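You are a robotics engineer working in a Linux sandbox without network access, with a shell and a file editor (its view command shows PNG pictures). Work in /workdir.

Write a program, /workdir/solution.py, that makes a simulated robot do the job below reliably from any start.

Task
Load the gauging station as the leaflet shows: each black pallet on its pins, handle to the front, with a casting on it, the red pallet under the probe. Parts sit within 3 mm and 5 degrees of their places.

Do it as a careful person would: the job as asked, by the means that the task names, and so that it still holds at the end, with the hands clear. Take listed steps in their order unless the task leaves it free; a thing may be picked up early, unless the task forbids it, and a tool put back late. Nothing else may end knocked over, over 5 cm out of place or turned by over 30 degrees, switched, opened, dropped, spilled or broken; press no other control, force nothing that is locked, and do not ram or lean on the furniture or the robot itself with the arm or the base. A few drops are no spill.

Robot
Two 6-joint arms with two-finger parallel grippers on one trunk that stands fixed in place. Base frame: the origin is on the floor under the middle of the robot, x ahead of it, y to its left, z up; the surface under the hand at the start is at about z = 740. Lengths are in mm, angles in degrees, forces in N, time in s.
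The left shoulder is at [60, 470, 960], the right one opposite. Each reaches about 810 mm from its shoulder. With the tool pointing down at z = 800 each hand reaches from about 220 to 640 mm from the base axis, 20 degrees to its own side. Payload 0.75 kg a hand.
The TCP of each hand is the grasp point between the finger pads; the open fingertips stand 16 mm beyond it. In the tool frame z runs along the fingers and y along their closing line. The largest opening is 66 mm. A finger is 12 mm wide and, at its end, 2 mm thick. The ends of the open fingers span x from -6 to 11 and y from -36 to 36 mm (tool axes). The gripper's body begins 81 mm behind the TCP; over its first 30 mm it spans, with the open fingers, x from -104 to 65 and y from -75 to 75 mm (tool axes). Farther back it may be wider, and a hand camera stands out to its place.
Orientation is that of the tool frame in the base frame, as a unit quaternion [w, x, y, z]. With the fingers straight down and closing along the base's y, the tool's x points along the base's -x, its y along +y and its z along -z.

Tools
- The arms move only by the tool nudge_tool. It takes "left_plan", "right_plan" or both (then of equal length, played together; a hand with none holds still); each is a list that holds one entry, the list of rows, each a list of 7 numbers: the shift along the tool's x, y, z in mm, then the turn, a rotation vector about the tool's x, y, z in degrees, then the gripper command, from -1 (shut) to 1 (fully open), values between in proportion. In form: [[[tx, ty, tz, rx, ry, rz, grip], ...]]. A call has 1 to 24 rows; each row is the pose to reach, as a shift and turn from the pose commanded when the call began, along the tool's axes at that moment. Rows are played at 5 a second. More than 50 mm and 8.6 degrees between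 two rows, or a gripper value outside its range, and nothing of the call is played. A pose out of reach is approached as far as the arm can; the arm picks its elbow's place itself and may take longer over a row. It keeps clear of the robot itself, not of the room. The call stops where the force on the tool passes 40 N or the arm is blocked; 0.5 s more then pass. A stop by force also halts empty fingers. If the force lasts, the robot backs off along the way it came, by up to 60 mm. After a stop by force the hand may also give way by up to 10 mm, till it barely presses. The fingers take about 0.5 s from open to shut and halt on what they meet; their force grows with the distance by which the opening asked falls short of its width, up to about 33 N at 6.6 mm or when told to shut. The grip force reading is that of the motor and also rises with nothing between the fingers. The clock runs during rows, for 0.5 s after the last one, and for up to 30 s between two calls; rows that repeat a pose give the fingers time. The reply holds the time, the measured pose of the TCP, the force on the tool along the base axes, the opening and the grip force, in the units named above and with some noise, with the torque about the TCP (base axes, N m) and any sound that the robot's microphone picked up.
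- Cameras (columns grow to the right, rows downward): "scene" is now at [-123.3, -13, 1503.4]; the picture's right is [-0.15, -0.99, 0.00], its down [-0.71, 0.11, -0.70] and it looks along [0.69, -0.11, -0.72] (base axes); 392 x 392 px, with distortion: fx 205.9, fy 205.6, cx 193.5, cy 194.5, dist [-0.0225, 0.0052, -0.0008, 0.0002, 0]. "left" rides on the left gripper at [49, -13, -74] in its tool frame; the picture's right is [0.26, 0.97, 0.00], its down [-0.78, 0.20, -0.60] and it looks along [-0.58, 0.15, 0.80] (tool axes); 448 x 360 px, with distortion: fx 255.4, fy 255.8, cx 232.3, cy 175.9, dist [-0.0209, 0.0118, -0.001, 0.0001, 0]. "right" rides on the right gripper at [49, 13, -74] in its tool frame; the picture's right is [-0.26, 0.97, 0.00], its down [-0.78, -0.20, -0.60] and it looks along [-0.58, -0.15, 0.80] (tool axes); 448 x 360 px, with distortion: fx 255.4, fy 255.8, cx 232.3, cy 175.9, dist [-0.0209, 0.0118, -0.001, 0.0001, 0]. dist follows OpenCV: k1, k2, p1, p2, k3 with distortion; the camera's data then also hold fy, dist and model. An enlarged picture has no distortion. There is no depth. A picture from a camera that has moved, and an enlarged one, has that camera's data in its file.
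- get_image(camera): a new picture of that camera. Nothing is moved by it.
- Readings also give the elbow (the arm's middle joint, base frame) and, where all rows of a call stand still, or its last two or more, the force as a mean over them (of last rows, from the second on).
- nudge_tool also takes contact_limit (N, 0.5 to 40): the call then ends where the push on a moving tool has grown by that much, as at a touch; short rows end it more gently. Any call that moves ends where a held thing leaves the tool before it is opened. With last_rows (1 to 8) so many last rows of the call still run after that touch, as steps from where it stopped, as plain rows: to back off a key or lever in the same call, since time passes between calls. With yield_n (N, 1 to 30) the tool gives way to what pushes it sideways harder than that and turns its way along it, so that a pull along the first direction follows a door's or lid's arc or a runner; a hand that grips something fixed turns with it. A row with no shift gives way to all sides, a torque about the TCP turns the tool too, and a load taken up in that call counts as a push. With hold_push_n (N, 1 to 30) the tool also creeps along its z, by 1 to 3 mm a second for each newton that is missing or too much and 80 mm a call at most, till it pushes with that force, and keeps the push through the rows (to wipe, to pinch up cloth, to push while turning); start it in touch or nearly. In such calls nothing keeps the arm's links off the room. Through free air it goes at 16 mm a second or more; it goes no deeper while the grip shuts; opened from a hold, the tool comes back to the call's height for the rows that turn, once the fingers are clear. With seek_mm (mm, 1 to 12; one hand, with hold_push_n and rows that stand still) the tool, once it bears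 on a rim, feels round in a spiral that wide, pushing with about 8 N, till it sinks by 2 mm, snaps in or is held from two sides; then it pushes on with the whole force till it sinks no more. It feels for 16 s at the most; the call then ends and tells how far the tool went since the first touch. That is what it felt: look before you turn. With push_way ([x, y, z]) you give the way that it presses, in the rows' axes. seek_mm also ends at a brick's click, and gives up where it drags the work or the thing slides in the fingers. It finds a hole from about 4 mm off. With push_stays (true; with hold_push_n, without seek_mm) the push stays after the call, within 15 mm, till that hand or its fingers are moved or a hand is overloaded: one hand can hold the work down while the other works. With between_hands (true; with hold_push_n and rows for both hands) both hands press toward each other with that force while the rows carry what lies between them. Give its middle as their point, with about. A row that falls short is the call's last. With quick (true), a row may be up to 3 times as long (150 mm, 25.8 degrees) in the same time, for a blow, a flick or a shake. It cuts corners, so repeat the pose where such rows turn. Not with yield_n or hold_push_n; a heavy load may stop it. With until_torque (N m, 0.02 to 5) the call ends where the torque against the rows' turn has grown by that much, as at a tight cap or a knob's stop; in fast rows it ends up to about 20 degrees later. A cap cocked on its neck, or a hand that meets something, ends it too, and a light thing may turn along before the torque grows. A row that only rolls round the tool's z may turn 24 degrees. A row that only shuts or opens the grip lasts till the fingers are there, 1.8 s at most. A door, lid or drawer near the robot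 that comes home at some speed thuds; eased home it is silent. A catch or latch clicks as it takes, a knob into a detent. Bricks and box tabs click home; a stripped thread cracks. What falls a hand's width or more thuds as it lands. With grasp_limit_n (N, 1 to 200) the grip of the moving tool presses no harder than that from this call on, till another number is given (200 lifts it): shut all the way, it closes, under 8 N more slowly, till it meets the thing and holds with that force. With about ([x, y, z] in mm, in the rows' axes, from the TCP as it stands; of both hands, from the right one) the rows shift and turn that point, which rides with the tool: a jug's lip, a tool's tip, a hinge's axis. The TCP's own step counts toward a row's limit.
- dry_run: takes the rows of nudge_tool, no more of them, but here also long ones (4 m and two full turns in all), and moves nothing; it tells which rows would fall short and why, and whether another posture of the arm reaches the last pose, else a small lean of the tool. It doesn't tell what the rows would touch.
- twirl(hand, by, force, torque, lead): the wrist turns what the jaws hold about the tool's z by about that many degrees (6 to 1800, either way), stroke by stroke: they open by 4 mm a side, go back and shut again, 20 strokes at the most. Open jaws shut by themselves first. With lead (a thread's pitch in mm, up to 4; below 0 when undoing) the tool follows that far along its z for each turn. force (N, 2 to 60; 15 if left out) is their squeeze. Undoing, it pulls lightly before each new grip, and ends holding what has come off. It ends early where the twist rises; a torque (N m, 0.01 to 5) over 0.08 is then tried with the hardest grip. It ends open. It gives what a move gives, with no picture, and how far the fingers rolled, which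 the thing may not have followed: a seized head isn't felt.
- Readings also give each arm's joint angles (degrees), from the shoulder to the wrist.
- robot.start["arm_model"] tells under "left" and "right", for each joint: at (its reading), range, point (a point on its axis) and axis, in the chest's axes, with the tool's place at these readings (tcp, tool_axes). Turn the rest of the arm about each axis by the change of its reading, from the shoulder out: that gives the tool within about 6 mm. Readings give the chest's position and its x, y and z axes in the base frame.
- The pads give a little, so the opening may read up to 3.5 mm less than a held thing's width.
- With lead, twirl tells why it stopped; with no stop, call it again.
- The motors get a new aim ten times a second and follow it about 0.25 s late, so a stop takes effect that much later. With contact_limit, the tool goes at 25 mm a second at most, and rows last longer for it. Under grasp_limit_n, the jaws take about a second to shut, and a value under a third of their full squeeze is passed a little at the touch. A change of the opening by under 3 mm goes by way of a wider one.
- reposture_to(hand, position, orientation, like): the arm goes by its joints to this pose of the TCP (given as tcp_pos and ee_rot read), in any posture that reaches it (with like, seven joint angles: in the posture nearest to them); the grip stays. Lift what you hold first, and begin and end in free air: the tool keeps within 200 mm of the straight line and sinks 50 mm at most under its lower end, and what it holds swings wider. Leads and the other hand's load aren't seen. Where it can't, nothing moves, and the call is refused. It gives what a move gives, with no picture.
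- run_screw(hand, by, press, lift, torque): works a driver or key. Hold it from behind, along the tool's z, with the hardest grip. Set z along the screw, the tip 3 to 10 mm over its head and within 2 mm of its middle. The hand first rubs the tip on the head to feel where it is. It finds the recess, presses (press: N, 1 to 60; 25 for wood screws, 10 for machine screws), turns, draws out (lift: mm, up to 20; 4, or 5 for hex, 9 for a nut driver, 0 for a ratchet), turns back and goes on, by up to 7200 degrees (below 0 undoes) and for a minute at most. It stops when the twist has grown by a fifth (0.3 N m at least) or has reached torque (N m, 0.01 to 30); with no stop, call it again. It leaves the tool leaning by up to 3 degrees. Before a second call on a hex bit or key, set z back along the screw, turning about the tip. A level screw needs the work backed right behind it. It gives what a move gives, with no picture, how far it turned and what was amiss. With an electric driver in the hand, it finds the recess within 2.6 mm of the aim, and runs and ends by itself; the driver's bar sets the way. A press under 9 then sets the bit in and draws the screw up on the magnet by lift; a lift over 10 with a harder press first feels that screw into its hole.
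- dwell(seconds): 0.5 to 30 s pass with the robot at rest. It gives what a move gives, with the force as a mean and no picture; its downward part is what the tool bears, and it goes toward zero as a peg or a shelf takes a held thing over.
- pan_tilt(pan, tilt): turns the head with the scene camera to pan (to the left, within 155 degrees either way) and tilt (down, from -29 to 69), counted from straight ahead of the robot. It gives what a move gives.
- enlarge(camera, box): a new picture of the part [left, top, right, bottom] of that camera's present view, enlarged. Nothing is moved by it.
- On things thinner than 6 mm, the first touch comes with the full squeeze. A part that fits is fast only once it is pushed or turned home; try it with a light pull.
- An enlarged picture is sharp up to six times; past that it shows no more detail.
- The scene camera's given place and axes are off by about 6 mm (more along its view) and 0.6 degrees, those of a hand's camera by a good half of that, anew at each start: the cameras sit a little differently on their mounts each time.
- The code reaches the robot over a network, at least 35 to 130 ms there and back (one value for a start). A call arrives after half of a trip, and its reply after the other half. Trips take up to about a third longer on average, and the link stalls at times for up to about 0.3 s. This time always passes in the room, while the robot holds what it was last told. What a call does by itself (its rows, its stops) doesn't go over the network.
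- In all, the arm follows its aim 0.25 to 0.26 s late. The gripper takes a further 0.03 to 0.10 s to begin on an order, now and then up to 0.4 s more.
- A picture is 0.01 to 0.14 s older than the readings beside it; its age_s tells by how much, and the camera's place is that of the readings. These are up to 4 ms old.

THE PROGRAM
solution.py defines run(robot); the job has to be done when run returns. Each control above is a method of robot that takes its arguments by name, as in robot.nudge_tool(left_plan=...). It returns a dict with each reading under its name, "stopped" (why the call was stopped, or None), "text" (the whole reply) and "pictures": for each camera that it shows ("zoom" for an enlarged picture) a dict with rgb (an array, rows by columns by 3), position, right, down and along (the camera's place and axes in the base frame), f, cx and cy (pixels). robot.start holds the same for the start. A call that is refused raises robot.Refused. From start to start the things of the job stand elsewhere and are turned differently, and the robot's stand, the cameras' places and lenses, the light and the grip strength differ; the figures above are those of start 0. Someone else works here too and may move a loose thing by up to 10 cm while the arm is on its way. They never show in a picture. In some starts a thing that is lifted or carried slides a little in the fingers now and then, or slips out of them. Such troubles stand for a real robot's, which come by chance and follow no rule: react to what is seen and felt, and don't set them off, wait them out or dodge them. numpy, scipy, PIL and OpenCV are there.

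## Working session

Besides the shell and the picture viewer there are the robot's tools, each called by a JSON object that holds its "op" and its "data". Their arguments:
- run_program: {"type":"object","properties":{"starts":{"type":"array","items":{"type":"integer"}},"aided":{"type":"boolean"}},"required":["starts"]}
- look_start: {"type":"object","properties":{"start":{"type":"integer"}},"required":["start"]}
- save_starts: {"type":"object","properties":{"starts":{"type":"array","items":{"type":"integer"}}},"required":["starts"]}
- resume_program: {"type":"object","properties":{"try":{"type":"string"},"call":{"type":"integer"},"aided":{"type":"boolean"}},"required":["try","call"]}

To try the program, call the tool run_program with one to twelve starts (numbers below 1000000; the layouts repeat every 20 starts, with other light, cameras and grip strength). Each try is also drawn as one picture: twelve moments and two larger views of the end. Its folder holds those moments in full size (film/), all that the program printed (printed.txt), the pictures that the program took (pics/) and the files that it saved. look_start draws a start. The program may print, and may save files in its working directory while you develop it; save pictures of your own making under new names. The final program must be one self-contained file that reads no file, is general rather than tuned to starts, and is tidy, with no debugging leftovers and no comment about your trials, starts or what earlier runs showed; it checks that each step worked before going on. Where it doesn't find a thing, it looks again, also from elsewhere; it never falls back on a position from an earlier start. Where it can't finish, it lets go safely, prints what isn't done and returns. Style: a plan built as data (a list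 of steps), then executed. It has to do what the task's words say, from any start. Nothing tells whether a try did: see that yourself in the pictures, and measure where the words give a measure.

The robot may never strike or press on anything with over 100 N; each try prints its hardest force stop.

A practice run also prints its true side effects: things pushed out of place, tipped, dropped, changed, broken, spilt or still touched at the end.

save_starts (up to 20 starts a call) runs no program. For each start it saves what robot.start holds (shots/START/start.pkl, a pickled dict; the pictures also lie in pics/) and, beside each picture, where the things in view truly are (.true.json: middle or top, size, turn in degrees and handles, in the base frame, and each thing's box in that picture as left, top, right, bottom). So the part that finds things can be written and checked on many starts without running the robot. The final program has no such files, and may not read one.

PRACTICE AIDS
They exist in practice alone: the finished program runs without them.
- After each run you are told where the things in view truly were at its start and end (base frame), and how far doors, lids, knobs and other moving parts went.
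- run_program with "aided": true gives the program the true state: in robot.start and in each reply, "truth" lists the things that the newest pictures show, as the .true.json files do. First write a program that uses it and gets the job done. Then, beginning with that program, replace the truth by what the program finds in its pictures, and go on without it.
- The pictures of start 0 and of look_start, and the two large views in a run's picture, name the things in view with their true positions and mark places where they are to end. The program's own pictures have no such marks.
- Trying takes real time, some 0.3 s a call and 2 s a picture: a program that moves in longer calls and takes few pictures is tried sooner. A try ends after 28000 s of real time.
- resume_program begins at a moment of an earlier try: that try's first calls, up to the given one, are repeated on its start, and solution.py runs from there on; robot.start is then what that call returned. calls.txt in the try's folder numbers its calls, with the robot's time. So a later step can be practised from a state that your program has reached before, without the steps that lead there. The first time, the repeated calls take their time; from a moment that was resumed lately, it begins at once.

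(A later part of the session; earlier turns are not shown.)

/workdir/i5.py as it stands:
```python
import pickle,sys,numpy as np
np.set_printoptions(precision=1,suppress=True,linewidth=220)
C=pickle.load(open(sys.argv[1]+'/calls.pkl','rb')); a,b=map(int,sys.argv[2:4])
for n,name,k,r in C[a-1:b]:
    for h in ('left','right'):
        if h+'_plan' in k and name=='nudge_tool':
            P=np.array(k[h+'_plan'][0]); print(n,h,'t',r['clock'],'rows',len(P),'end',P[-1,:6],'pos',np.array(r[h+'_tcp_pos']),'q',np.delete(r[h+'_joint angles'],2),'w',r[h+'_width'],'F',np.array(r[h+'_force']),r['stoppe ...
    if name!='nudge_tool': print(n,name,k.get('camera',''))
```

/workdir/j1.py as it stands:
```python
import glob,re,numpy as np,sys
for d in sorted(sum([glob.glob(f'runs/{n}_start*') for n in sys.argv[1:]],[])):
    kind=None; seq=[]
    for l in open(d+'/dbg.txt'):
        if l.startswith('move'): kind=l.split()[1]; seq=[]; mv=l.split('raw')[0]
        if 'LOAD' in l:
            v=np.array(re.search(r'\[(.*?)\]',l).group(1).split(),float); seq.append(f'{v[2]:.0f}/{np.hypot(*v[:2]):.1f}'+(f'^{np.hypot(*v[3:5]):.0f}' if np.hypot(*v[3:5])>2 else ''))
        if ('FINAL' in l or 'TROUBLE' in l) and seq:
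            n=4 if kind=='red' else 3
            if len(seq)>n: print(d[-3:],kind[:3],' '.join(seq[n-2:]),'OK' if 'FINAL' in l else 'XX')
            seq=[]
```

{"op": "run_program", "data": {"starts": [417,410,414,408,406,415,419,400,402,412,413,437]}}

```text
start 417: the program ran to its end; ended at 794 s after 360 calls; force stops 0; side effects: none; picture: runs/052_start417/film.png
truly, at the start (base frame, mm): small pallet middle [395.0, 351.0, 757.0], turned -174.0 degrees; small casting middle [395.0, 18.0, 754.0], turned -74.0 degrees; small pallet middle [600.0, 382.0, 757.0], turned 179.0 degrees; small casting middle [408.0, -75.0, 754.0], turned 152.0 degrees; small pallet middle [414.0, -337.0, 757.0], turned 13.0 degrees; small casting middle [393.0, -172.0, 754.0], turned -40.0 degrees; small master pallet middle [579.0, -338.0, 759.0], turned -74.0 degrees; casting tray middle [390.0, -77.0, 747.0], turned -91.0 degrees
truly, at the end (base frame, mm): small pallet middle [586.0, 85.0, 819.0], turned -90.0 degrees; small casting middle [610.0, 185.0, 834.0], turned -30.0 degrees; small pallet middle [586.0, 185.0, 819.0], turned -90.0 degrees; small casting middle [611.0, 85.0, 834.0], turned 150.0 degrees; small pallet middle [586.0, -15.0, 819.0], turned -90.0 degrees; small casting middle [610.0, -15.0, 834.0], turned 30.0 degrees; small master pallet middle [610.0, -184.0, 779.0], turned 0.0 degrees
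For the casting in the middle nest: the left hand doesn't get round the casting.
The station is loaded.

start 410: the program ran to its end; ended at 841 s after 376 calls; force stops 0; side effects: none; picture: runs/052_start410/film.png
truly, at the start (base frame, mm): small pallet middle [417.0, 384.0, 757.0], turned 178.0 degrees; small casting middle [457.0, 227.0, 754.0], turned -87.0 degrees; small pallet middle [609.0, 417.0, 757.0], turned 160.0 degrees; small casting middle [430.0, 135.0, 754.0], turned -70.0 degrees; small pallet middle [425.0, -260.0, 757.0], turned -4.0 degrees; small casting middle [411.0, 42.0, 754.0], turned -53.0 degrees; small master pallet middle [591.0, -332.0, 759.0], turned 85.0 degrees; casting tray middle [430.0, 135.0, 747.0], turned -104.0 degrees
truly, at the end (base frame, mm): small pallet middle [586.0, 85.0, 819.0], turned -90.0 degrees; small casting middle [610.0, 184.0, 834.0], turned -91.0 degrees; small pallet middle [586.0, 184.0, 819.0], turned -90.0 degrees; small casting middle [610.0, 85.0, 834.0], turned -90.0 degrees; small pallet middle [586.0, -15.0, 819.0], turned -90.0 degrees; small casting middle [610.0, -16.0, 834.0], turned -90.0 degrees; small master pallet middle [610.0, -184.0, 779.0], turned 0.0 degrees
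The station is loaded.

start 414: the program ran to its end; ended at 799 s after 351 calls; force stops 0; side effects: none; picture: runs/052_start414/film.png
truly, at the start (base frame, mm): small pallet middle [371.0, 272.0, 757.0], turned -174.0 degrees; small casting middle [395.0, -30.0, 754.0], turned -74.0 degrees; small pallet middle [562.0, 264.0, 757.0], turned 160.0 degrees; small casting middle [389.0, -125.0, 754.0], turned -57.0 degrees; small pallet middle [368.0, -417.0, 757.0], turned 4.0 degrees; small casting middle [394.0, -229.0, 754.0], turned 56.0 degrees; small master pallet middle [540.0, -451.0, 759.0], turned -122.0 degrees; casting tray middle [389.0, -125.0, 747.0], turned -91.0 degrees
truly, at the end (base frame, mm): small pallet middle [536.0, 85.0, 819.0], turned -90.0 degrees; small casting middle [560.0, 85.0, 834.0], turned -90.0 degrees; small pallet middle [536.0, -15.0, 819.0], turned -91.0 degrees; small casting middle [560.0, -15.0, 834.0], turned 30.0 degrees; small pallet middle [536.0, -115.0, 819.0], turned -91.0 degrees; small casting middle [560.0, -115.0, 834.0], turned 90.0 degrees; small master pallet middle [560.0, -284.0, 779.0], turned 0.0 degrees
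For the casting in the middle nest: the right hand doesn't see the casting.
The station is loaded.

start 408: the program ran to its end; ended at 693 s after 312 calls; force stops 0; side effects: none; picture: runs/052_start408/film.png
truly, at the start (base frame, mm): small pallet middle [367.0, 331.0, 757.0], turned -175.0 degrees; small casting middle [364.0, -33.0, 754.0], turned -62.0 degrees; small pallet middle [596.0, 321.0, 757.0], turned -3.0 degrees; small casting middle [378.0, -127.0, 754.0], turned -45.0 degrees; small pallet middle [368.0, -405.0, 757.0], turned -13.0 degrees; small casting middle [401.0, -220.0, 754.0], turned -28.0 degrees; small master pallet middle [507.0, -445.0, 759.0], turned 18.0 degrees; casting tray middle [378.0, -127.0, 747.0], turned -79.0 degrees
truly, at the end (base frame, mm): small pallet middle [536.0, 35.0, 819.0], turned -90.0 degrees; small casting middle [560.0, 135.0, 834.0], turned -30.0 degrees; small pallet middle [536.0, 135.0, 819.0], turned -90.0 degrees; small casting middle [560.0, 34.0, 834.0], turned 29.0 degrees; small pallet middle [536.0, -65.0, 819.0], turned -90.0 degrees; small casting middle [561.0, -65.0, 834.0], turned -30.0 degrees; small master pallet middle [560.0, -234.0, 779.0], turned 0.0 degrees
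For the black pallet in the right nest: the right hand doesn't see the black pallet.
The station is loaded.

start 406: the program ran to its end; ended at 721 s after 316 calls; force stops 0; side effects: none; picture: runs/052_start406/film.png
truly, at the start (base frame, mm): small pallet middle [353.0, 290.0, 757.0], turned -167.0 degrees; small casting middle [404.0, 54.0, 754.0], turned -77.0 degrees; small pallet middle [518.0, 412.0, 757.0], turned 163.0 degrees; small casting middle [394.0, -41.0, 754.0], turned -60.0 degrees; small pallet middle [363.0, -331.0, 757.0], turned 19.0 degrees; small casting middle [391.0, -136.0, 754.0], turned -43.0 degrees; small master pallet middle [528.0, -348.0, 759.0], turned -11.0 degrees; casting tray middle [394.0, -41.0, 747.0], turned -94.0 degrees
truly, at the end (base frame, mm): small pallet middle [536.0, 85.0, 819.0], turned -90.0 degrees; small casting middle [560.0, 185.0, 834.0], turned -90.0 degrees; small pallet middle [536.0, 185.0, 819.0], turned -90.0 degrees; small casting middle [561.0, 85.0, 834.0], turned -30.0 degrees; small pallet middle [536.0, -15.0, 819.0], turned -90.0 degrees; small casting middle [560.0, -15.0, 834.0], turned 30.0 degrees; small master pallet middle [560.0, -184.0, 779.0], turned 1.0 degrees
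The station is loaded.

start 415: the program ran to its end; ended at 943 s after 417 calls; force stops 0; side effects: none; picture: runs/052_start415/film.png
truly, at the start (base frame, mm): small pallet middle [368.0, 434.0, 757.0], turned -176.0 degrees; small casting middle [365.0, 220.0, 754.0], turned -75.0 degrees; small pallet middle [510.0, 415.0, 757.0], turned 154.0 degrees; small casting middle [358.0, 125.0, 754.0], turned -58.0 degrees; small pallet middle [373.0, -244.0, 757.0], turned -10.0 degrees; small casting middle [358.0, 30.0, 754.0], turned -41.0 degrees; small master pallet middle [570.0, -311.0, 759.0], turned 149.0 degrees; casting tray middle [358.0, 125.0, 747.0], turned -92.0 degrees
truly, at the end (base frame, mm): small pallet middle [536.0, 235.0, 819.0], turned -90.0 degrees; small casting middle [560.0, 235.0, 834.0], turned -90.0 degrees; small pallet middle [536.0, 135.0, 819.0], turned -90.0 degrees; small casting middle [560.0, 134.0, 834.0], turned -90.0 degrees; small pallet middle [536.0, 35.0, 819.0], turned -90.0 degrees; small casting middle [561.0, 34.0, 834.0], turned -30.0 degrees; small master pallet middle [560.0, -134.0, 779.0], turned 0.0 degrees
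For the casting in the middle nest: the right hand doesn't see the casting.
For the casting in the middle nest: the casting isn't where it was seen.
The station is loaded.

start 419: the program ran to its end; ended at 708 s after 319 calls; force stops 0; side effects: none; picture: runs/052_start419/film.png
truly, at the start (base frame, mm): small pallet middle [368.0, 232.0, 757.0], turned -169.0 degrees; small casting middle [359.0, -11.0, 754.0], turned -77.0 degrees; small pallet middle [582.0, 331.0, 757.0], turned 152.0 degrees; small casting middle [349.0, -106.0, 754.0], turned -60.0 degrees; small pallet middle [411.0, -383.0, 757.0], turned 16.0 degrees; small casting middle [347.0, -201.0, 754.0], turned -43.0 degrees; small master pallet middle [593.0, -390.0, 759.0], turned -71.0 degrees; casting tray middle [349.0, -106.0, 747.0], turned -94.0 degrees
truly, at the end (base frame, mm): small pallet middle [536.0, 35.0, 819.0], turned -91.0 degrees; small casting middle [560.0, 135.0, 834.0], turned -30.0 degrees; small pallet middle [536.0, 135.0, 819.0], turned -90.0 degrees; small casting middle [561.0, 35.0, 834.0], turned -90.0 degrees; small pallet middle [536.0, -65.0, 819.0], turned -90.0 degrees; small casting middle [560.0, -65.0, 834.0], turned -30.0 degrees; small master pallet middle [560.0, -234.0, 779.0], turned 0.0 degrees
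For the black pallet in the right nest: the right hand doesn't see the black pallet.
The station is loaded.

start 400: the program ran to its end; ended at 829 s after 368 calls; force stops 0; side effects: none; picture: runs/052_start400/film.png
truly, at the start (base frame, mm): small pallet middle [343.0, 215.0, 757.0], turned 179.0 degrees; small casting middle [399.0, -23.0, 754.0], turned -115.0 degrees; small pallet middle [577.0, 264.0, 757.0], turned 145.0 degrees; small casting middle [379.0, -119.0, 754.0], turned -56.0 degrees; small pallet middle [376.0, -473.0, 757.0], turned 34.0 degrees; small casting middle [383.0, -214.0, 754.0], turned -39.0 degrees; small master pallet middle [560.0, -468.0, 759.0], turned 88.0 degrees; casting tray middle [380.0, -119.0, 747.0], turned -90.0 degrees
truly, at the end (base frame, mm): small pallet middle [536.0, -65.0, 819.0], turned -90.0 degrees; small casting middle [561.0, 35.0, 834.0], turned -90.0 degrees; small pallet middle [536.0, 35.0, 819.0], turned -90.0 degrees; small casting middle [560.0, -65.0, 834.0], turned -30.0 degrees; small pallet middle [536.0, -165.0, 819.0], turned -90.0 degrees; small casting middle [560.0, -165.0, 834.0], turned -31.0 degrees; small master pallet middle [560.0, -334.0, 779.0], turned 0.0 degrees
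The station is loaded.

start 402: the program ran to its end; ended at 931 s after 422 calls; force stops 0; side effects: none; picture: runs/052_start402/film.png
truly, at the start (base frame, mm): small pallet middle [321.0, 175.0, 757.0], turned 177.0 degrees; small casting middle [325.0, -50.0, 754.0], turned -148.0 degrees; small pallet middle [510.0, 210.0, 757.0], turned 176.0 degrees; small casting middle [329.0, -160.0, 754.0], turned -52.0 degrees; small pallet middle [360.0, -468.0, 757.0], turned 29.0 degrees; small casting middle [340.0, -254.0, 754.0], turned -35.0 degrees; small master pallet middle [607.0, -471.0, 759.0], turned 80.0 degrees; casting tray middle [329.0, -160.0, 747.0], turned -86.0 degrees
truly, at the end (base frame, mm): small pallet middle [486.0, -65.0, 819.0], turned -90.0 degrees; small casting middle [510.0, 35.0, 834.0], turned -150.0 degrees; small pallet middle [486.0, 35.0, 819.0], turned -90.0 degrees; small casting middle [510.0, -66.0, 834.0], turned -30.0 degrees; small pallet middle [486.0, -165.0, 819.0], turned -90.0 degrees; small casting middle [510.0, -164.0, 834.0], turned -30.0 degrees; small master pallet middle [510.0, -334.0, 779.0], turned 0.0 degrees
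the left hand doesn't see the station
For the red pallet under the probe: the red pallet doesn't sit right.
For the red pallet under the probe: the left hand doesn't see the red pallet.
The station is loaded.

start 412: the program ran to its end; ended at 871 s after 362 calls; force stops 0; side effects: none; picture: runs/052_start412/film.png
truly, at the start (base frame, mm): small pallet middle [278.0, 259.0, 757.0], turned -173.0 degrees; small casting middle [308.0, -25.0, 754.0], turned -71.0 degrees; small pallet middle [440.0, 308.0, 757.0], turned -17.0 degrees; small casting middle [281.0, -132.0, 754.0], turned -64.0 degrees; small pallet middle [247.0, -407.0, 757.0], turned 0.0 degrees; small casting middle [271.0, -226.0, 754.0], turned -47.0 degrees; small master pallet middle [452.0, -388.0, 759.0], turned 50.0 degrees; casting tray middle [281.0, -132.0, 747.0], turned -98.0 degrees
truly, at the end (base frame, mm): small pallet middle [436.0, 35.0, 819.0], turned -90.0 degrees; small casting middle [460.0, 135.0, 834.0], turned -90.0 degrees; small pallet middle [436.0, 135.0, 819.0], turned -90.0 degrees; small casting middle [460.0, 34.0, 834.0], turned 31.0 degrees; small pallet middle [436.0, -65.0, 819.0], turned -90.0 degrees; small casting middle [460.0, -65.0, 834.0], turned 150.0 degrees; small master pallet middle [460.0, -234.0, 779.0], turned 0.0 degrees
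For the casting in the left nest: the right hand doesn't see the casting.
For the red pallet under the probe: the right hand doesn't see the red pallet.
The station is loaded.

start 413: the program ran to its end; ended at 838 s after 372 calls; force stops 0; side effects: none; picture: runs/052_start413/film.png
truly, at the start (base frame, mm): small pallet middle [264.0, 312.0, 757.0], turned -161.0 degrees; small casting middle [272.0, 76.0, 754.0], turned -69.0 degrees; small pallet middle [409.0, 340.0, 757.0], turned 13.0 degrees; small casting middle [275.0, -19.0, 754.0], turned -52.0 degrees; small pallet middle [279.0, -334.0, 757.0], turned 10.0 degrees; small casting middle [287.0, -113.0, 754.0], turned -35.0 degrees; small master pallet middle [448.0, -413.0, 759.0], turned -106.0 degrees; casting tray middle [275.0, -19.0, 747.0], turned -86.0 degrees
truly, at the end (base frame, mm): small pallet middle [436.0, 35.0, 819.0], turned -90.0 degrees; small casting middle [460.0, 134.0, 834.0], turned -90.0 degrees; small pallet middle [436.0, 135.0, 819.0], turned -90.0 degrees; small casting middle [460.0, 35.0, 834.0], turned -91.0 degrees; small pallet middle [436.0, -65.0, 819.0], turned -90.0 degrees; small casting middle [460.0, -65.0, 834.0], turned -30.0 degrees; small master pallet middle [460.0, -234.0, 779.0], turned 0.0 degrees
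The right arm was stopped: stopped in row 15 (right hand): the held thing left the tool; the commanded pose is now the measured one
For the black pallet in the right nest: the black pallet has slipped out of the fingers.
The left arm was stopped: stopped in row 9 (left hand): the held thing left the tool; the commanded pose is now the measured one
For the black pallet in the middle nest: the black pallet has slipped out of the fingers.
The station is loaded.

start 437: the program ran to its end; ended at 927 s after 403 calls; force stops 0; side effects: none; picture: runs/052_start437/film.png
truly, at the start (base frame, mm): small pallet middle [395.0, 351.0, 757.0], turned -174.0 degrees; small casting middle [395.0, 18.0, 754.0], turned -74.0 degrees; small pallet middle [600.0, 382.0, 757.0], turned 179.0 degrees; small casting middle [408.0, -75.0, 754.0], turned 152.0 degrees; small pallet middle [414.0, -337.0, 757.0], turned 13.0 degrees; small casting middle [393.0, -172.0, 754.0], turned -40.0 degrees; small master pallet middle [579.0, -338.0, 759.0], turned -74.0 degrees; casting tray middle [390.0, -77.0, 747.0], turned -91.0 degrees
truly, at the end (base frame, mm): small pallet middle [586.0, 85.0, 819.0], turned -90.0 degrees; small casting middle [611.0, 185.0, 834.0], turned 30.0 degrees; small pallet middle [586.0, 185.0, 819.0], turned -90.0 degrees; small casting middle [610.0, 85.0, 834.0], turned -150.0 degrees; small pallet middle [586.0, -15.0, 819.0], turned -90.0 degrees; small casting middle [610.0, -16.0, 834.0], turned 30.0 degrees; small master pallet middle [610.0, -184.0, 779.0], turned 0.0 degrees
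For the black pallet in the left nest: the left hand doesn't see the black pallet.
For the casting in the middle nest: the left hand doesn't get round the casting.
For the casting in the middle nest: the left hand doesn't get round the casting.
The station is loaded.
```

```bash
cd /workdir && rm -rf src_bak11 && cp -r src src_bak11 && python3 j1.py 052; for s in 402 415 437; do echo "## $s"; grep -E "=====|^move|TROUBLE|RETRY|TURNED|found|at grip" runs/052_start$s/dbg.txt | cut -c1-150 | grep -B7 -A6 -E "TROUBLE|RETRY"; done
```

```text
400 bla 12/0.6 5/0.4 1/0.3 OK
400 red 11/1.9 13/1.0 0/0.6 OK
402 cas 18/2.0 17/1.6 -0/0.3 OK
402 red 10/0.3 6/1.7^2 5/3.3 11/1.6 4/1.6 -3/4.2 OK
402 red 11/0.6 7/2.2^3 -2/3.6 OK
406 bla 9/1.7 11/0.4 1/0.4 OK
406 red 8/1.8 9/0.3 2/0.8 OK
408 bla 17/2.2 15/0.6 4/0.9^2 0/0.4 OK
408 bla 12/2.1 8/1.0 5/1.3 1/0.3 OK
408 cas 11/1.6 22/1.5 7/0.8^6 OK
410 cas 17/1.7 17/2.3 16/0.7 2/0.5 OK
410 red 12/1.7 13/0.6 2/0.3 OK
412 bla 11/1.7 11/0.6 3/0.8 3/1.3 OK
412 cas 16/1.6 16/0.8 2/0.3 OK
413 bla 10/1.7 12/0.9 1/0.1 OK
413 bla 9/0.3 5/0.7 5/0.5 14/0.9 0/0.3 OK
414 bla 11/1.1 6/0.6^2 1/0.7 OK
414 bla 12/2.5 9/0.5 7/2.4 3/0.8 OK
414 bla 11/1.9 12/0.8 1/0.6 OK
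414 cas 14/2.8 16/0.9 2/0.5 OK
414 cas 15/2.8 16/0.4 4/0.3^4 OK
414 cas 14/2.0 20/0.2 3/0.9^4 OK
414 red 10/2.1 11/1.3 3/1.6 -0/1.2 OK
415 bla 10/1.6 10/0.8 7/1.5 3/0.9 14/1.3 2/1.0 OK
415 bla 13/1.7 10/2.2 10/1.8 12/0.5 5/1.1 5/0.6 11/1.0 1/0.1 OK
415 bla 9/1.2 5/1.7 0/0.8 OK
415 red 11/2.0 12/0.3 1/0.2 OK
417 bla 14/0.7 3/0.7 1/0.8 OK
417 bla 6/2.8 7/2.8 8/2.4 9/1.9 11/1.3 5/1.1 7/2.4 12/0.3 5/0.9 0/0.3 OK
417 cas 14/1.8 21/0.8 1/0.5 OK
417 cas 12/2.0 19/1.0 7/0.2^6 OK
419 bla 9/2.5 12/0.4 5/1.3 6/2.3 12/0.1 1/0.6 OK
419 cas 18/1.6^3 16/0.4 2/1.1 OK
437 bla 10/2.1 11/1.3 1/0.6 OK
437 red 10/1.7 13/1.8 11/1.4 -0/0.7 OK
## 402
===== red pallet under the probe 593 call 250
move red right 0.52 raw 0.82 grip z [ 0.   -0.17 -0.98] at -0.0 [ 528.33 -455.88] from [ 580.65 -456.49  740.      0.      0.    169.67]
   at grip [ 0.57 -0.56 -0.74  0.03 -0.26  0.19]
===== red pallet under the probe 640 call 276
move red right 0.76 raw 0.7 grip z [ 0.29  0.   -0.96] at -73.0 seat from [ 528.33 -455.88  740.      0.      0.     80.  ]
   at grip [-1.45 -0.85  2.29 -0.24 -0.11 -0.13]
   at grip [-1.43 -1.16  1.68 -0.13  0.13 -0.35]
RETRY the left hand doesn't see the station
TROUBLE the red pallet doesn't sit right
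===== red pallet under the probe 746 call 331
move red right 1.1 raw 0.29 grip z [ 0.29  0.   -0.96] at -73.0 seat from [ 509.09 -304.9   756.98    0.38    0.24   89.63]
   at grip [-0.95 -0.15 -1.03  0.01  0.21  0.02]
TROUBLE the left hand doesn't see the red pallet
move red right 0.57 raw 1.0 grip z [ 0.29  0.   -0.96] at -73.0 [ 498.33 -455.99] from [ 509.09 -411.56  789.76   -0.09   -0.46   90.03]
===== red pallet under the probe 838 call 379
move red right 0.76 raw 0.7 grip z [ 0.29  0.   -0.96] at -73.0 seat from [ 498.33 -455.99  740.      0.      0.     80.  ]
   at grip [-0.19 -0.38  2.73 -0.17  0.06 -0.36]
   at grip [ 0.08 -0.16  2.83  0.15 -0.01 -0.09]
   at grip [-0.06 -0.66  2.76 -0.06 -0.04 -0.23]
## 415
   at grip [ 0.54 -0.24  0.61  0.2  -0.06  0.09]
===== casting in the right nest 391 call 180
move casting left 0.8 raw 0.73 grip z [ 0.64  0.   -0.77] at -4.0 seat from [355.02  33.24 744.     0.     0.   -10.85]
   at grip [ 0.74 -0.16  0.78 -0.17 -0.05  0.3 ]
===== casting in the middle nest 481 call 218
move casting left 0.96 raw 0.9 grip z [ 0.34  0.   -0.94] at -1.0 seat from [354.75 128.68 744.     0.     0.   -27.81]
   at grip [ 0.09 -0.11  0.9  -0.02  0.01 -0.15]
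TROUBLE the right hand doesn't see the casting
===== casting in the middle nest 569 call 258
move casting left 1.04 raw 0.9 grip z [-0.34  0.   -0.94] at 6.0 seat from [558.19 138.88 827.66   1.12 -10.57   0.02]
TROUBLE the casting isn't where it was seen
   found casting [557.32 137.93 823.59   0.18   0.51  -0.21] 0.97 111 raw z 822.0 tilt 1.0
===== casting in the middle nest 602 call 273
move casting left 1.09 raw 0.63 grip z [ 0.34  0.   -0.94] at -1.0 seat from [557.32 137.93 823.59   0.18   0.51  -0.21]
   at grip [ 0.74 -0.5   0.04 -0.07  0.04  0.02]
===== casting in the left nest 683 call 312
move casting left 1.08 raw 1.0 grip z [ 0.  0. -1.] at 3.0 seat from [362.46 223.95 744.     0.     0.    15.07]
## 437
move black right 0.61 raw 0.64 grip z [ 0.27  0.34 -0.9 ] at -73.0 seat from [ 399.3  -341.08  740.     -0.     -0.   -140.  ]
   at grip [-0.09 -0.06  1.41  0.07  0.22 -0.12]
===== black pallet in the middle nest 214 call 81
move black left 0.87 raw 0.88 grip z [-0.   -0.5  -0.87] at -69.0 seat from [406.28 331.49 740.     0.     0.   -84.37]
   at grip [ 0.32  0.87  1.81 -0.1  -0.18 -0.11]
===== black pallet in the left nest 299 call 121
move black left 0.64 raw 0.65 grip z [ 0.  0. -1.] at -69.0 seat from [607.55 362.89 740.    -0.    -0.   -91.32]
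TROUBLE the left hand doesn't see the black pallet
   found black [549.65 409.02 740.     0.     0.   -87.1 ] 0.96 182 raw z 741.0 tilt 0.0
===== black pallet in the left nest 336 call 133
move black left 0.9 raw 0.9 grip z [-0.   -0.17 -0.98] at -69.0 seat from [549.65 409.02 740.     0.     0.   -87.1 ]
   at grip [-0.67  0.01  1.32  0.02 -0.15  0.09]
===== casting in the right nest 430 call 171
move casting right 0.48 raw 0.46 grip z [ 0.77  0.   -0.64] at -5.0 seat from [ 402.06 -167.33  744.      0.      0.     -9.52]
   at grip [-0.69  1.03 -0.32  0.24  0.23 -0.06]
===== casting in the middle nest 526 call 210
move casting left 0.25 raw 0.25 grip z [ 0.5   0.   -0.87] at -2.0 seat from [417.12 -70.58 744.     0.     0.     2.44]
   at grip [ 3.09  1.21  8.63  0.28 -0.79 -0.25]
   at grip [ 3.63  1.11  8.54  0.55 -0.97 -0.4 ]
   at grip [ 3.54  1.16  8.63  0.3  -0.82 -0.31]
TROUBLE the left hand doesn't get round the casting
   found casting [406.95  18.78 744.     0.     0.    16.12] 0.99 131 raw z 736.0 tilt 2.0
   found casting [419.32 -74.45 744.     0.     0.     1.97] 0.98 129 raw z 737.0 tilt 1.0
===== casting in the middle nest 572 call 232
move casting left 0.01 raw 0.01 grip z [ 0.5   0.   -0.87] at -2.0 seat from [419.32 -74.45 744.     0.     0.     1.97]
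   at grip [ 3.35  0.47  8.87  0.25 -0.96 -0.2 ]
   at grip [ 3.71  0.48  8.87  0.22 -0.97 -0.11]
   at grip [ 3.69  0.42  8.77  0.34 -1.07 -0.34]
TROUBLE the left hand doesn't get round the casting
   found tray [411.06 -78.98 740.     0.     0.    -0.3 ] 0.6 40 raw z 742.0 tilt 1.0
===== casting in the middle nest 624 call 253
move casting right 0.08 raw 0.56 grip z [ 0.64  0.   -0.77] at -4.0 [397.84 138.92] from [419.32 -74.45 744.     0.     0.   -58.03]
   at grip [ 1.51 -0.06  0.28 -0.04 -0.1  -0.28]
   found casting [394.37 132.43 744.     0.     0.    -0.27] 0.93 123 raw z 733.0 tilt 1.0
===== casting in the middle nest 682 call 279
```

```bash
cd /workdir && python3 i5.py runs/052_start437 210 228 | cut -c1-230; awk '/call 210/,/call 232/' runs/052_start437/dbg.txt | cut -c1-170 | head -40; grep -n "TRAY\|tray" src/b_shapes.py
```

```text
210 enlarge scene
211 left t 472.1 rows 24 end [-157.  -318.3  131.4    6.4  -19.5   36.1] pos [484.9 166.2 960.3] q [35.5 21.8 81.2  0.2 58.6 -0.8] w 66.1 F [-3.9  2.9 -1.6] 
212 left t 476.9 rows 21 end [ -20.  -231.   122.8    9.3  -11.8   18.9] pos [396.1 -57.3 838.5] q [57.4 44.1 70.   0.6 35.9 -0.7] w 66.1 F [ 2.3 -4.9  0. ] 
213 get_image left
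214 left t 481.8 rows 11 end [11.2 -5.2 49.2 -0.7 -0.8  4.6] pos [400.1 -71.2 791.7] q [58.1 51.1 66.3 -1.6 31.8 -2.8] w 66.1 F [ 1.7 -2.2 -0.4] 
215 get_image left
216 dry_run 
217 left t 484.2 rows 8 end [ 0. -0.  0. -0. -0.  0.] pos [400.  -71.3 791.7] q [58.1 51.1 66.4 -1.6 31.8 -2.8] w 66.1 F [ 0.1 -1.6 -1.1] 
218 left t 486.6 rows 9 end [ 5.1 -1.4 19.7 -0.2  0.2  0.2] pos [403.3 -76.1 772.7] q [58.3 54.5 63.6 -2.5 31.4 -2.1] w 66.1 F [-2.2  5.   0.7] 
219 left t 488.8 rows 8 end [ 2.5 -0.8  8.2  0.   0.   0. ] pos [405.8 -80.8 772.2] q [58.3 55.2 62.4 -2.4 30.9 -2.7] w 66.1 F [-0.8  0.   2.8] 
220 left t 491.0 rows 8 end [-0.1  0.  -0.  -0.  -0.   0. ] pos [405.9 -81.3 772.1] q [58.3 55.3 62.5 -2.9 30.6 -2.4] w 66.1 F [-0.3  1.2  4.7] 
221 left t 493.2 rows 8 end [-0.3  0.4 -0.1 -0.  -0.1 -0. ] pos [406.  -81.2 772.2] q [58.3 55.3 62.4 -2.4 30.8 -2.7] w 66.0 F [-1.5  1.7  3.6] 
222 left t 496.4 rows 12 end [-17.3   3.  -44.   -0.1  -0.7   0.4] pos [399.6 -71.5 810.2] q [58.3 48.9 67.1 -2.2 32.5 -2.8] w 66.1 F [-0.3  1.   0.2] 
223 left t 502.0 rows 24 end [ -34.5   -4.7 -323.3    0.2   -0.3   -0.1] pos [ 314.7   39.1 1099.6] q [60.3  7.4 78.8 -2.4 62.7 -1.8] w 66.1 F [ 1.8 -2.4  0. ] 
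224 left t 507.4 rows 24 end [ 221.8  219.2 -123.   -14.9   21.3  -36.9] pos [ 388.9  367.4 1103.6] q [ 18.  -10.7  94.4  -1.2  83.7  -4.6] w 66.1 F [ 4.1 -1.1  2.6] 
225 left t 511.6 rows 18 end [ 92.1  80.5 -12.6  -1.9   9.8 -18.1] pos [ 330.   479.3 1101.5] q [ -1.2 -18.7 101.5  -1.   93.7  -5.4] w 66.1 F [-0.2 -0.3 -0.4] 
226 reposture_to 
227 reposture_to 
228 get_image scene
===== casting in the middle nest 526 call 210
move casting left 0.25 raw 0.25 grip z [ 0.5   0.   -0.87] at -2.0 seat from [417.12 -70.58 744.     0.     0.     2.44]
48 left sights casting 0.93/132
   corr left q [-57.4  44.2  69.8  -0.7  36.    0.7] shift [12.    9.62  0.47] twist [-0.93  2.92  3.73]
49 left sights casting 0.89/133
   corr left q [-58.1  51.3  66.1   1.5  32.    2.9] shift [12.52 10.43 -0.12] twist [-1.16  3.04  3.79]
   at grip [ 3.09  1.21  8.63  0.28 -0.79 -0.25]
   at grip [ 3.63  1.11  8.54  0.55 -0.97 -0.4 ]
   at grip [ 3.54  1.16  8.63  0.3  -0.82 -0.31]
TROUBLE the left hand doesn't get round the casting
check leaflet 1.0 96 [2.1 0.2]
check tray 0.6 40 [4.  0.6]
check red 0.97 176 [0.6 0.4]
check black 0.79 108 [0.3 0.2]
check black 0.88 134 [0.6 0.3]
check casting 1.0 132 [4.3 0.2]
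check casting 0.92 114 [0.6 0.1]
check casting 0.98 129 [4.1 0.3]
check black 0.91 159 [1.1 0.3]
search kept 2
check casting 1.0 132 [4.3 0.2]
check casting 0.98 129 [4.1 0.3]
   find casting [(0.99, 131), (0.98, 129), (0.45, 48), (0.42, 34), (0.35, 42)]
   found casting [406.95  18.78 744.     0.     0.    16.12] 0.99 131 raw z 736.0 tilt 2.0
   found casting [419.32 -74.45 744.     0.     0.     1.97] 0.98 129 raw z 737.0 tilt 1.0
50 survey 
things s l t r b* b* c* b* c c
===== casting in the middle nest 572 call 232
119:TABLE_Z, TRAY_FLOOR = 740.0, 4.0
190:def tray_shape():
222:          "station": station_shape(), "tray": tray_shape(), "leaflet": leaflet_shape()}
```

```bash
cd /workdir && cat src/b_shapes.py
```

```text
# ---------------------------------------------------------------- shapes of the things

# How the colour changes from the inside of an outline to its outside.
DARK = np.array([0.25, 0.5, 0.25])
BRIGHT = -DARK
RED = np.array([-0.6, 0.5, 0.1])
BLUE = np.array([0.5, 0.2, -0.7])
EITHER = np.zeros(3)  # brighter or darker, as the metal happens to shine
# From where an outline is one: only where its side wall faces the camera, only where not, or only edge on.
NEAR, ALWAYS, FAR, EDGE_ON = 1, 0, -1, 2


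def edge_rows(points, outward, colour, seen, along=None):
    """Edge samples, a row each: place, tangent, outward normal, colour step, from where it is seen."""
    count = len(points)
    along = np.cross([0, 0, 1.0], outward) if along is None else along
    columns = [np.broadcast_to(c, (count, 3)) for c in (points, along, outward, colour)]
    return np.column_stack(columns + [np.full(count, seen)])


def arc(x, y, z, radius, colour, seen=ALWAYS, count=10, start=0.0, span=360.0):
    angles = np.radians(start + span * (np.arange(count) + 0.5) / count)
    outward = np.column_stack([np.cos(angles), np.sin(angles), np.zeros(count)])
    return edge_rows([x, y, z] + radius * outward, outward, colour, seen)


def line(first, second, outward, colour, seen=ALWAYS, spacing=6.0):
    first, way = np.array(first, float), np.subtract(second, first)
    count = max(1, round(norm(way) / spacing))
    points = first + np.outer((np.arange(count) + 0.5) / count, way)
    return edge_rows(points, np.array(outward, float), colour, seen, way / norm(way))


def outline(x0, x1, y0, y1, z, radius, colour, seen=ALWAYS, spacing=6.0):
    """A level rectangle with rounded corners."""
    a, b, c, d = x0 + radius, x1 - radius, y0 + radius, y1 - radius
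    rows = [line((a, y0, z), (b, y0, z), (0, -1, 0), colour, seen, spacing),
            line((a, y1, z), (b, y1, z), (0, 1, 0), colour, seen, spacing),
            line((x0, c, z), (x0, d, z), (-1, 0, 0), colour, seen, spacing),
            line((x1, c, z), (x1, d, z), (1, 0, 0), colour, seen, spacing)]
    if radius > 4:
        for quarter, (x, y) in enumerate([(b, d), (a, d), (a, c), (b, c)]):
            rows.append(arc(x, y, z, radius, colour, seen, 2, 90 * quarter, 90))
    return np.vstack(rows)


def moved_edges(rows, pose):
    axes = pose[:3, :3].T
    return np.column_stack([apply(pose, rows[:, :3]), rows[:, 3:6] @ axes, rows[:, 6:9] @ axes, rows[:, 9:]])


def uprights(x, y, radius, z0, z1, colour, count, start=0, span=350):
    """The side of a standing round, which is an outline where it is seen edge on."""
    side = line((radius, 0, z0), (radius, 0, z1), (1, 0, 0), colour, EDGE_ON, (z1 - z0) / count)
    return np.vstack([moved_edges(side, level(x, y, 0, yaw)) for yaw in range(start, start + span + 1, 10)])


def corners(x, y):
    return [(x, y), (-x, y), (-x, -y), (x, -y)]


def box(x0, x1, y0, y1, z0, z1):
    return np.array(list(itertools.product((x0, x1), (y0, y1), (z0, z1))), float)


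def drum(x, y, radius, z0, z1, sides=12):
    angles = 2 * np.pi * np.arange(sides) / sides
    return np.array([(x + radius * np.cos(a), y + radius * np.sin(a), z) for a in angles for z in (z0, z1)])


class Shape:
    """A rigid thing: the edges that show in a picture, and the convex solids that it fills."""

    def __init__(self, edges=(), solids=(box(0, 0.1, 0, 0.1, 0, 0.1),)):
        self.edges = np.vstack(edges) if len(edges) else np.zeros((0, 13))
        self.hulls = [ConvexHull(solid) for solid in solids]
        planes = [np.unique(hull.equations.round(4), axis=0) for hull in self.hulls]
        self.planes = np.vstack(planes)
        self.firsts = np.cumsum([0] + [len(part) for part in planes[:-1]])
        vertices = np.vstack(solids)
        self.low, self.high = vertices.min(axis=0), vertices.max(axis=0)

    def skin(self):
        """Points spread over its surface."""
        points = []
        for hull in self.hulls:
            for triangle in hull.points[hull.simplices]:
                count = 1 + int(norm(triangle - np.roll(triangle, 1, axis=0), axis=1).max() / 8)
                shares = [(a, b, count - a - b) for a in range(count + 1) for b in range(count + 1 - a)]
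                points.append(np.array(shares) @ triangle / count)
        points = np.vstack([hull.points for hull in self.hulls] + points)
        return points[np.unique((points / 11).round(), axis=0, return_index=True)[1]]

    def heights(self, points):
        return points @ self.planes[:, :3].T + self.planes[:, 3]

    def hides(self, eye, points, margin):
        """Which points it hides from the eye when grown by margin; all in its own frame."""
        if not len(points):
            return np.zeros(0, bool)
        start, end = self.heights(points) - margin, self.heights(eye) - margin
        inward = start > end
        crossing = start / np.where(inward, start - end, np.minimum(start - end, -1e-9))
        enter = np.maximum.reduceat(np.where(inward, crossing, 0), self.firsts, axis=1)
        leave = np.minimum.reduceat(np.where(inward, 1, crossing), self.firsts, axis=1)
        return (np.maximum(enter, 0) < np.minimum(leave, 1)).any(axis=1)

    def distance(self, points, limit):
        """How near the points, given in its own frame, come to it; limit at the most."""
        near = points[((points > self.low - limit) & (points < self.high + limit)).all(axis=1)]
        if not len(near):
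            return limit
        return min(limit, np.maximum.reduceat(self.heights(near), self.firsts, axis=1).min())


PIN_SPACING, PIN_HEIGHT = 28.0, 7.0  # a pin from the middle of its nest, and over its plate
TABLE_Z, TRAY_FLOOR = 740.0, 4.0
STORE_TOP, GAUGE_TOP, GAUGE_Y = 62.0, 20.0, -245.0
BOSS_TOP, SPIGOT_TOP = 22.0, 34.0
NESTS = [level(0, y, STORE_TOP) for y in (100, 0, -100)] + [level(0, GAUGE_Y, GAUGE_TOP, 90)]


def pallet_shape(red):
    """Origin under the middle of the body; the handle points along -x."""
    body, fitting, bevel = (RED, -RED, 16.1) if red else (DARK, BRIGHT, 15.3)
    edges = [outline(-49.85, 49.85, -39.85, 39.85, bevel, 8, body, FAR), outline(-50, 50, -40, 40, 0.8, 8, DARK, NEAR)]
    edges += [uprights(x, y, 7.8, 2, 14, body, 3, 90 * quarter, 90) for quarter, (x, y) in enumerate(corners(42, 32))]
    edges += [arc(x, 0, 15.9, 6.2 if red else 6.7, -RED if red else DARK, count=14) for x in (-PIN_SPACING, PIN_SPACING)]
    edges += [arc(x, y, 16.2, 2.45, fitting, count=6) for x, y in corners(41, 31)]
    edges += [arc(x, 0, 30, 3.3, DARK, count=8) for x in (-60, -85)]
    edges += [line((-97.5, -11, 28.6), (-97.5, 11, 28.6), (-1, 0, 0), DARK, FAR),
              line((-40.1, -11, 28.9), (-40.1, 11, 28.9), (1, 0, 0), fitting, FAR),
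              line((-40.9, -11, 29.1), (-40.9, 11, 29.1), (1, 0, 0), BRIGHT, NEAR)]
    for side in (-1, 1):
        edges += [line((-94, 14.75 * side, 28.1), (-68, 14.75 * side, 28.1), (0, side, 0), DARK, FAR),
                  line((-94, 13.9 * side, 29), (-50, 13.9 * side, 29), (0, side, 0), BRIGHT, NEAR),
                  line((-94, 14.5 * side, 5.7), (-56, 14.5 * side, 5.7), (0, side, 0), DARK, NEAR),
                  uprights(-95.6, 12.7 * side, 1.85, 8, 28, DARK, 4, 135 - 45 * side, 90)]
    if red:
        edges += [arc(0, 0, 38.2, 19.6, BRIGHT, FAR, count=16), arc(0, 0, 37.5, 19.7, BRIGHT, NEAR, count=24),
                  arc(0, 0, 38.3, 9.6, DARK, count=16)]
        top = drum(0, 0, 20, BOSS_TOP, 38)
    else:
        edges += [arc(0, 0, 31.9, 8.55, BRIGHT, NEAR, count=16), arc(0, 0, 34, 6.5, BRIGHT, FAR, count=12),
                  arc(0, 0, 20.9, 17.4, BRIGHT, NEAR, count=20), arc(0, 0, 16.3, 17.8, DARK, NEAR, count=20)]
        top = drum(0, 0, 8.5, BOSS_TOP, SPIGOT_TOP)
    plate = np.vstack([drum(x, y, 8, 0, 16) for x, y in corners(42, 32)])
    return Shape(edges, [plate, box(-97.6, -40.2, -14.7, 14.7, 6, 29.8), drum(0, 0, 17.5, 16, BOSS_TOP), top])


def station_shape():
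    """Origin on the table under the middle nest of the store; the nests lie along y."""
    nest = [arc(x, y, 0.2, 2.6, DARK, count=8) for x, y in corners(45, 27)]
    for x in (-PIN_SPACING, PIN_SPACING):
        nest += [arc(x, 0, 4.45, 5.8, BRIGHT, NEAR, count=12), arc(x, 0, 0.1, 5.9, DARK, NEAR, count=12)]
    nest += [outline(-54.4, 54.4, -35.5, 35.5, -0.4, 2, BRIGHT, NEAR, 12)]
    edges = [moved_edges(np.vstack(nest), place) for place in NESTS]
    edges += [moved_edges(outline(-54.4, 54.4, -35.5, 35.5, 0, 2, BRIGHT, FAR, 12), place) for place in NESTS[:3]]
    edges += [arc(x, y, 13.6, 4.4, DARK, count=8) for x in (-70, 70) for y in (-300, 140)]
    edges += [outline(-81.7, 81.7, -319.5, 164, 11.4, 2, RED * [1, 1, -1], FAR, 20),
              outline(-81.7, 81.7, -319.7, 164, 12, 2, BRIGHT, NEAR, 30)]
    edges += [uprights(x, GAUGE_Y, 10.4, 24, 132, DARK, 6) for x in (-65, 65)]
    solids = [box(-82, 82, -320, 164, 0, 12), box(-78, 78, GAUGE_Y - 13, GAUGE_Y + 13, 138, 165)]
    solids += [apply(place, box(-54.5, 54.5, -35.5, 35.5, -7, 0)) for place in NESTS]
    solids += [box(x - 10, x + 10, -155, 155, 12, 56) for x in (-44, 44)]
    solids += [drum(x, GAUGE_Y, radius, 12, top, 8) for x in (-65, 65) for radius, top in ((11, 140), (15, 20))]
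    solids += [drum(0, GAUGE_Y, radius, low, top, 6) for radius, low, top in ((3, 90, 120), (9, 112, 140), (13, 165, 188))]
    return Shape(edges, solids)


LUG_PITCH = 60


def casting_shape(close):
    """Origin under the middle of the bore; a lug points along x. From close by, its shine depends on the view."""
    bright, dark = (EITHER, EITHER) if close else (BRIGHT, DARK)
    between_lugs = np.arange(1, 37) % 6 != 0
    edges = [arc(0, 0, 20, 26.53, bright, count=36, start=5)[between_lugs], arc(0, 0, 20, 20.97, dark, count=36),
             arc(0, 0, 10, 14.05, bright, count=24), arc(0, 0, 10, 9.55, dark, count=18)]
    if close:
        edges += [arc(0, 0, 1.7, 23.95, EITHER, NEAR, count=36), arc(0, 0, 15, 27, EITHER, NEAR, 36, 5)[between_lugs]]
    lug = arc(26.83, 0, 19.8, 2.6, bright, count=4, start=-80, span=160)
    edges += [moved_edges(lug, level(0, 0, 0, yaw)) for yaw in range(0, 360, LUG_PITCH)]
    wall = [(x, y, z) for x, z in ((20, 0), (23.2, 0), (26.4, 20), (20, 20)) for y in (-5.3, 5.3)]
    return Shape(edges, [apply(level(0, 0, 0, yaw), wall) for yaw in range(0, 360, 24)] + [drum(0, 0, 23.2, 0, 3)])


def tray_shape():
    edges = [outline(-50, 50, -150, 150, 13.5, 10, BLUE, FAR, 12), outline(-50, 50, -150, 150, 0.5, 10, BLUE, NEAR, 12)]
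    rims = [box(-50, 50, y - 1.5, y + 1.5, 0, 14) for y in (-148.5, 148.5)]
    rims += [box(x - 1.5, x + 1.5, -150, 150, 0, 14) for x in (-48.5, 48.5)]
    return Shape(edges, rims)


def leaflet_shape():
    """Origin under the middle of its front edge; it leans back along x."""
    edges = [line((0, -210, 1), (0, 210, 1), (-1, 0, 0), BRIGHT, spacing=12),
             line((144, -210, 265), (144, 210, 265), (0, 0, 1), BRIGHT, spacing=24)]
    edges += [line((0, y, 1), (144, y, 265), (0, y / 210, 0), BRIGHT, spacing=12) for y in (-210, 210)]
    return Shape(edges, [[(x, y, z) for x, z in ((0, 0), (144, 265), (193, 0)) for y in (-210, 210)]])


@functools.lru_cache(maxsize=None)
def fingers_shape(width):
    """Both fingers with their carriages, in the tool's frame."""
    tip = [(-2, 0, 15.4), (7.4, 0, 15.4), (-2, 2.1, 15.4), (7.4, 2.1, 15.4)]
    blade = np.array(tip + [(-24.6, 5.9, -51), (-22, 27.5, -45), (19.8, 5.3, -45), (19.8, 27.5, -45)])
    edges, solids = [], []
    for side in (-1, 1):
        def place(points):
            return (np.array(points) + [0, width / 2, 0]) * [1, side, 1]
        solids += [place(blade), place(box(-24, 25, 5, 28, -72, -45))]
        edges += [line(*place([tip[0], (-14, 3.1, -20)]), (-1, 0, 0), DARK, spacing=3),
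                  line(*place([(-1, 0, 15.4), (6.4, 0, 15.4)]), (0, 0, 1), DARK, spacing=1),
                  line(*place([tip[3], (13.7, 14.9, -15)]), (1, side / 2, 0), DARK, spacing=3)]
    return Shape(edges, solids)


SHAPES = {"black": pallet_shape(False), "red": pallet_shape(True), "casting": casting_shape(False),
          "station": station_shape(), "tray": tray_shape(), "leaflet": leaflet_shape()}
CLOSE_SHAPES = dict(SHAPES, casting=casting_shape(True))
LUG_RING = Shape([arc(0, 0, 19.5, 28, BRIGHT, count=180)], [drum(0, 0, 26.4, 0, 20, 24)])
GRIPPER = Shape(solids=[box(-24, 24, -75, 75, -100, -72), box(-34, 24, -24, 24, -132, -72), box(24, 65, -24, 24, -92, -69),
                        [(x, y, z) for x, z in ((-97, -98), (-110, -122), (-68, -140), (-34, -110)) for y in (-23, 23)],
                        drum(0, 0, 38, -228, -130, 8)])
LINK = Shape(solids=[drum(0, 0, 42, 0, 305, 8)])
PLATFORM = Shape(solids=[box(-300, 176, -700, 700, 600, 832)]
                 + [drum(60, y, radius, 832, top) for y in (-470, 470) for radius, top in ((100, 945), (75, 1020))])
PLATFORM_EDGE = line((179, -380, 832), (179, 380, 832), (1, 0, 0), DARK, spacing=10)


@dataclass(eq=False)
class Thing:
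    """A shape at a pose in the room."""
    kind: str
    pose: np.ndarray
    shape: Shape = None

    def __post_init__(self):
        self.shape = self.shape or SHAPES[self.kind]

    @property
    def points(self):
        return apply(self.pose, self.shape.skin)

    def moved(self, shift):
        return Thing(self.kind, shifted(self.pose, *shift), self.shape)


def nearest(points, things, limit):
    """How near the points come to the things; limit at the most."""
    low, high = points.min(axis=0), points.max(axis=0)
    middle, radius = (low + high) / 2, norm(high - low) / 2
    for thing in things:
        back = inv(thing.pose)
        centre = apply(back, middle)
        if norm(centre - np.clip(centre, thing.shape.low, thing.shape.high)) < radius + limit:
            limit = min(limit, thing.shape.distance(apply(back, points), max(limit, 1)))
    return limit


def apart(thing, things, limit):
    """How near a thing comes to the table and to others, their thin parts included."""
    points = thing.points
    return min([points[:, 2].min() - TABLE_Z, nearest(points, things, limit)]
               + [nearest(other.points, [thing], limit) for other in things])


def fall(thing, things):
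    """How far a thing would sink before it meets something."""
    return next(depth for depth in itertools.count(0, 3) if apart(thing.moved((0, 0, -depth)), things, 2) < 2)
```

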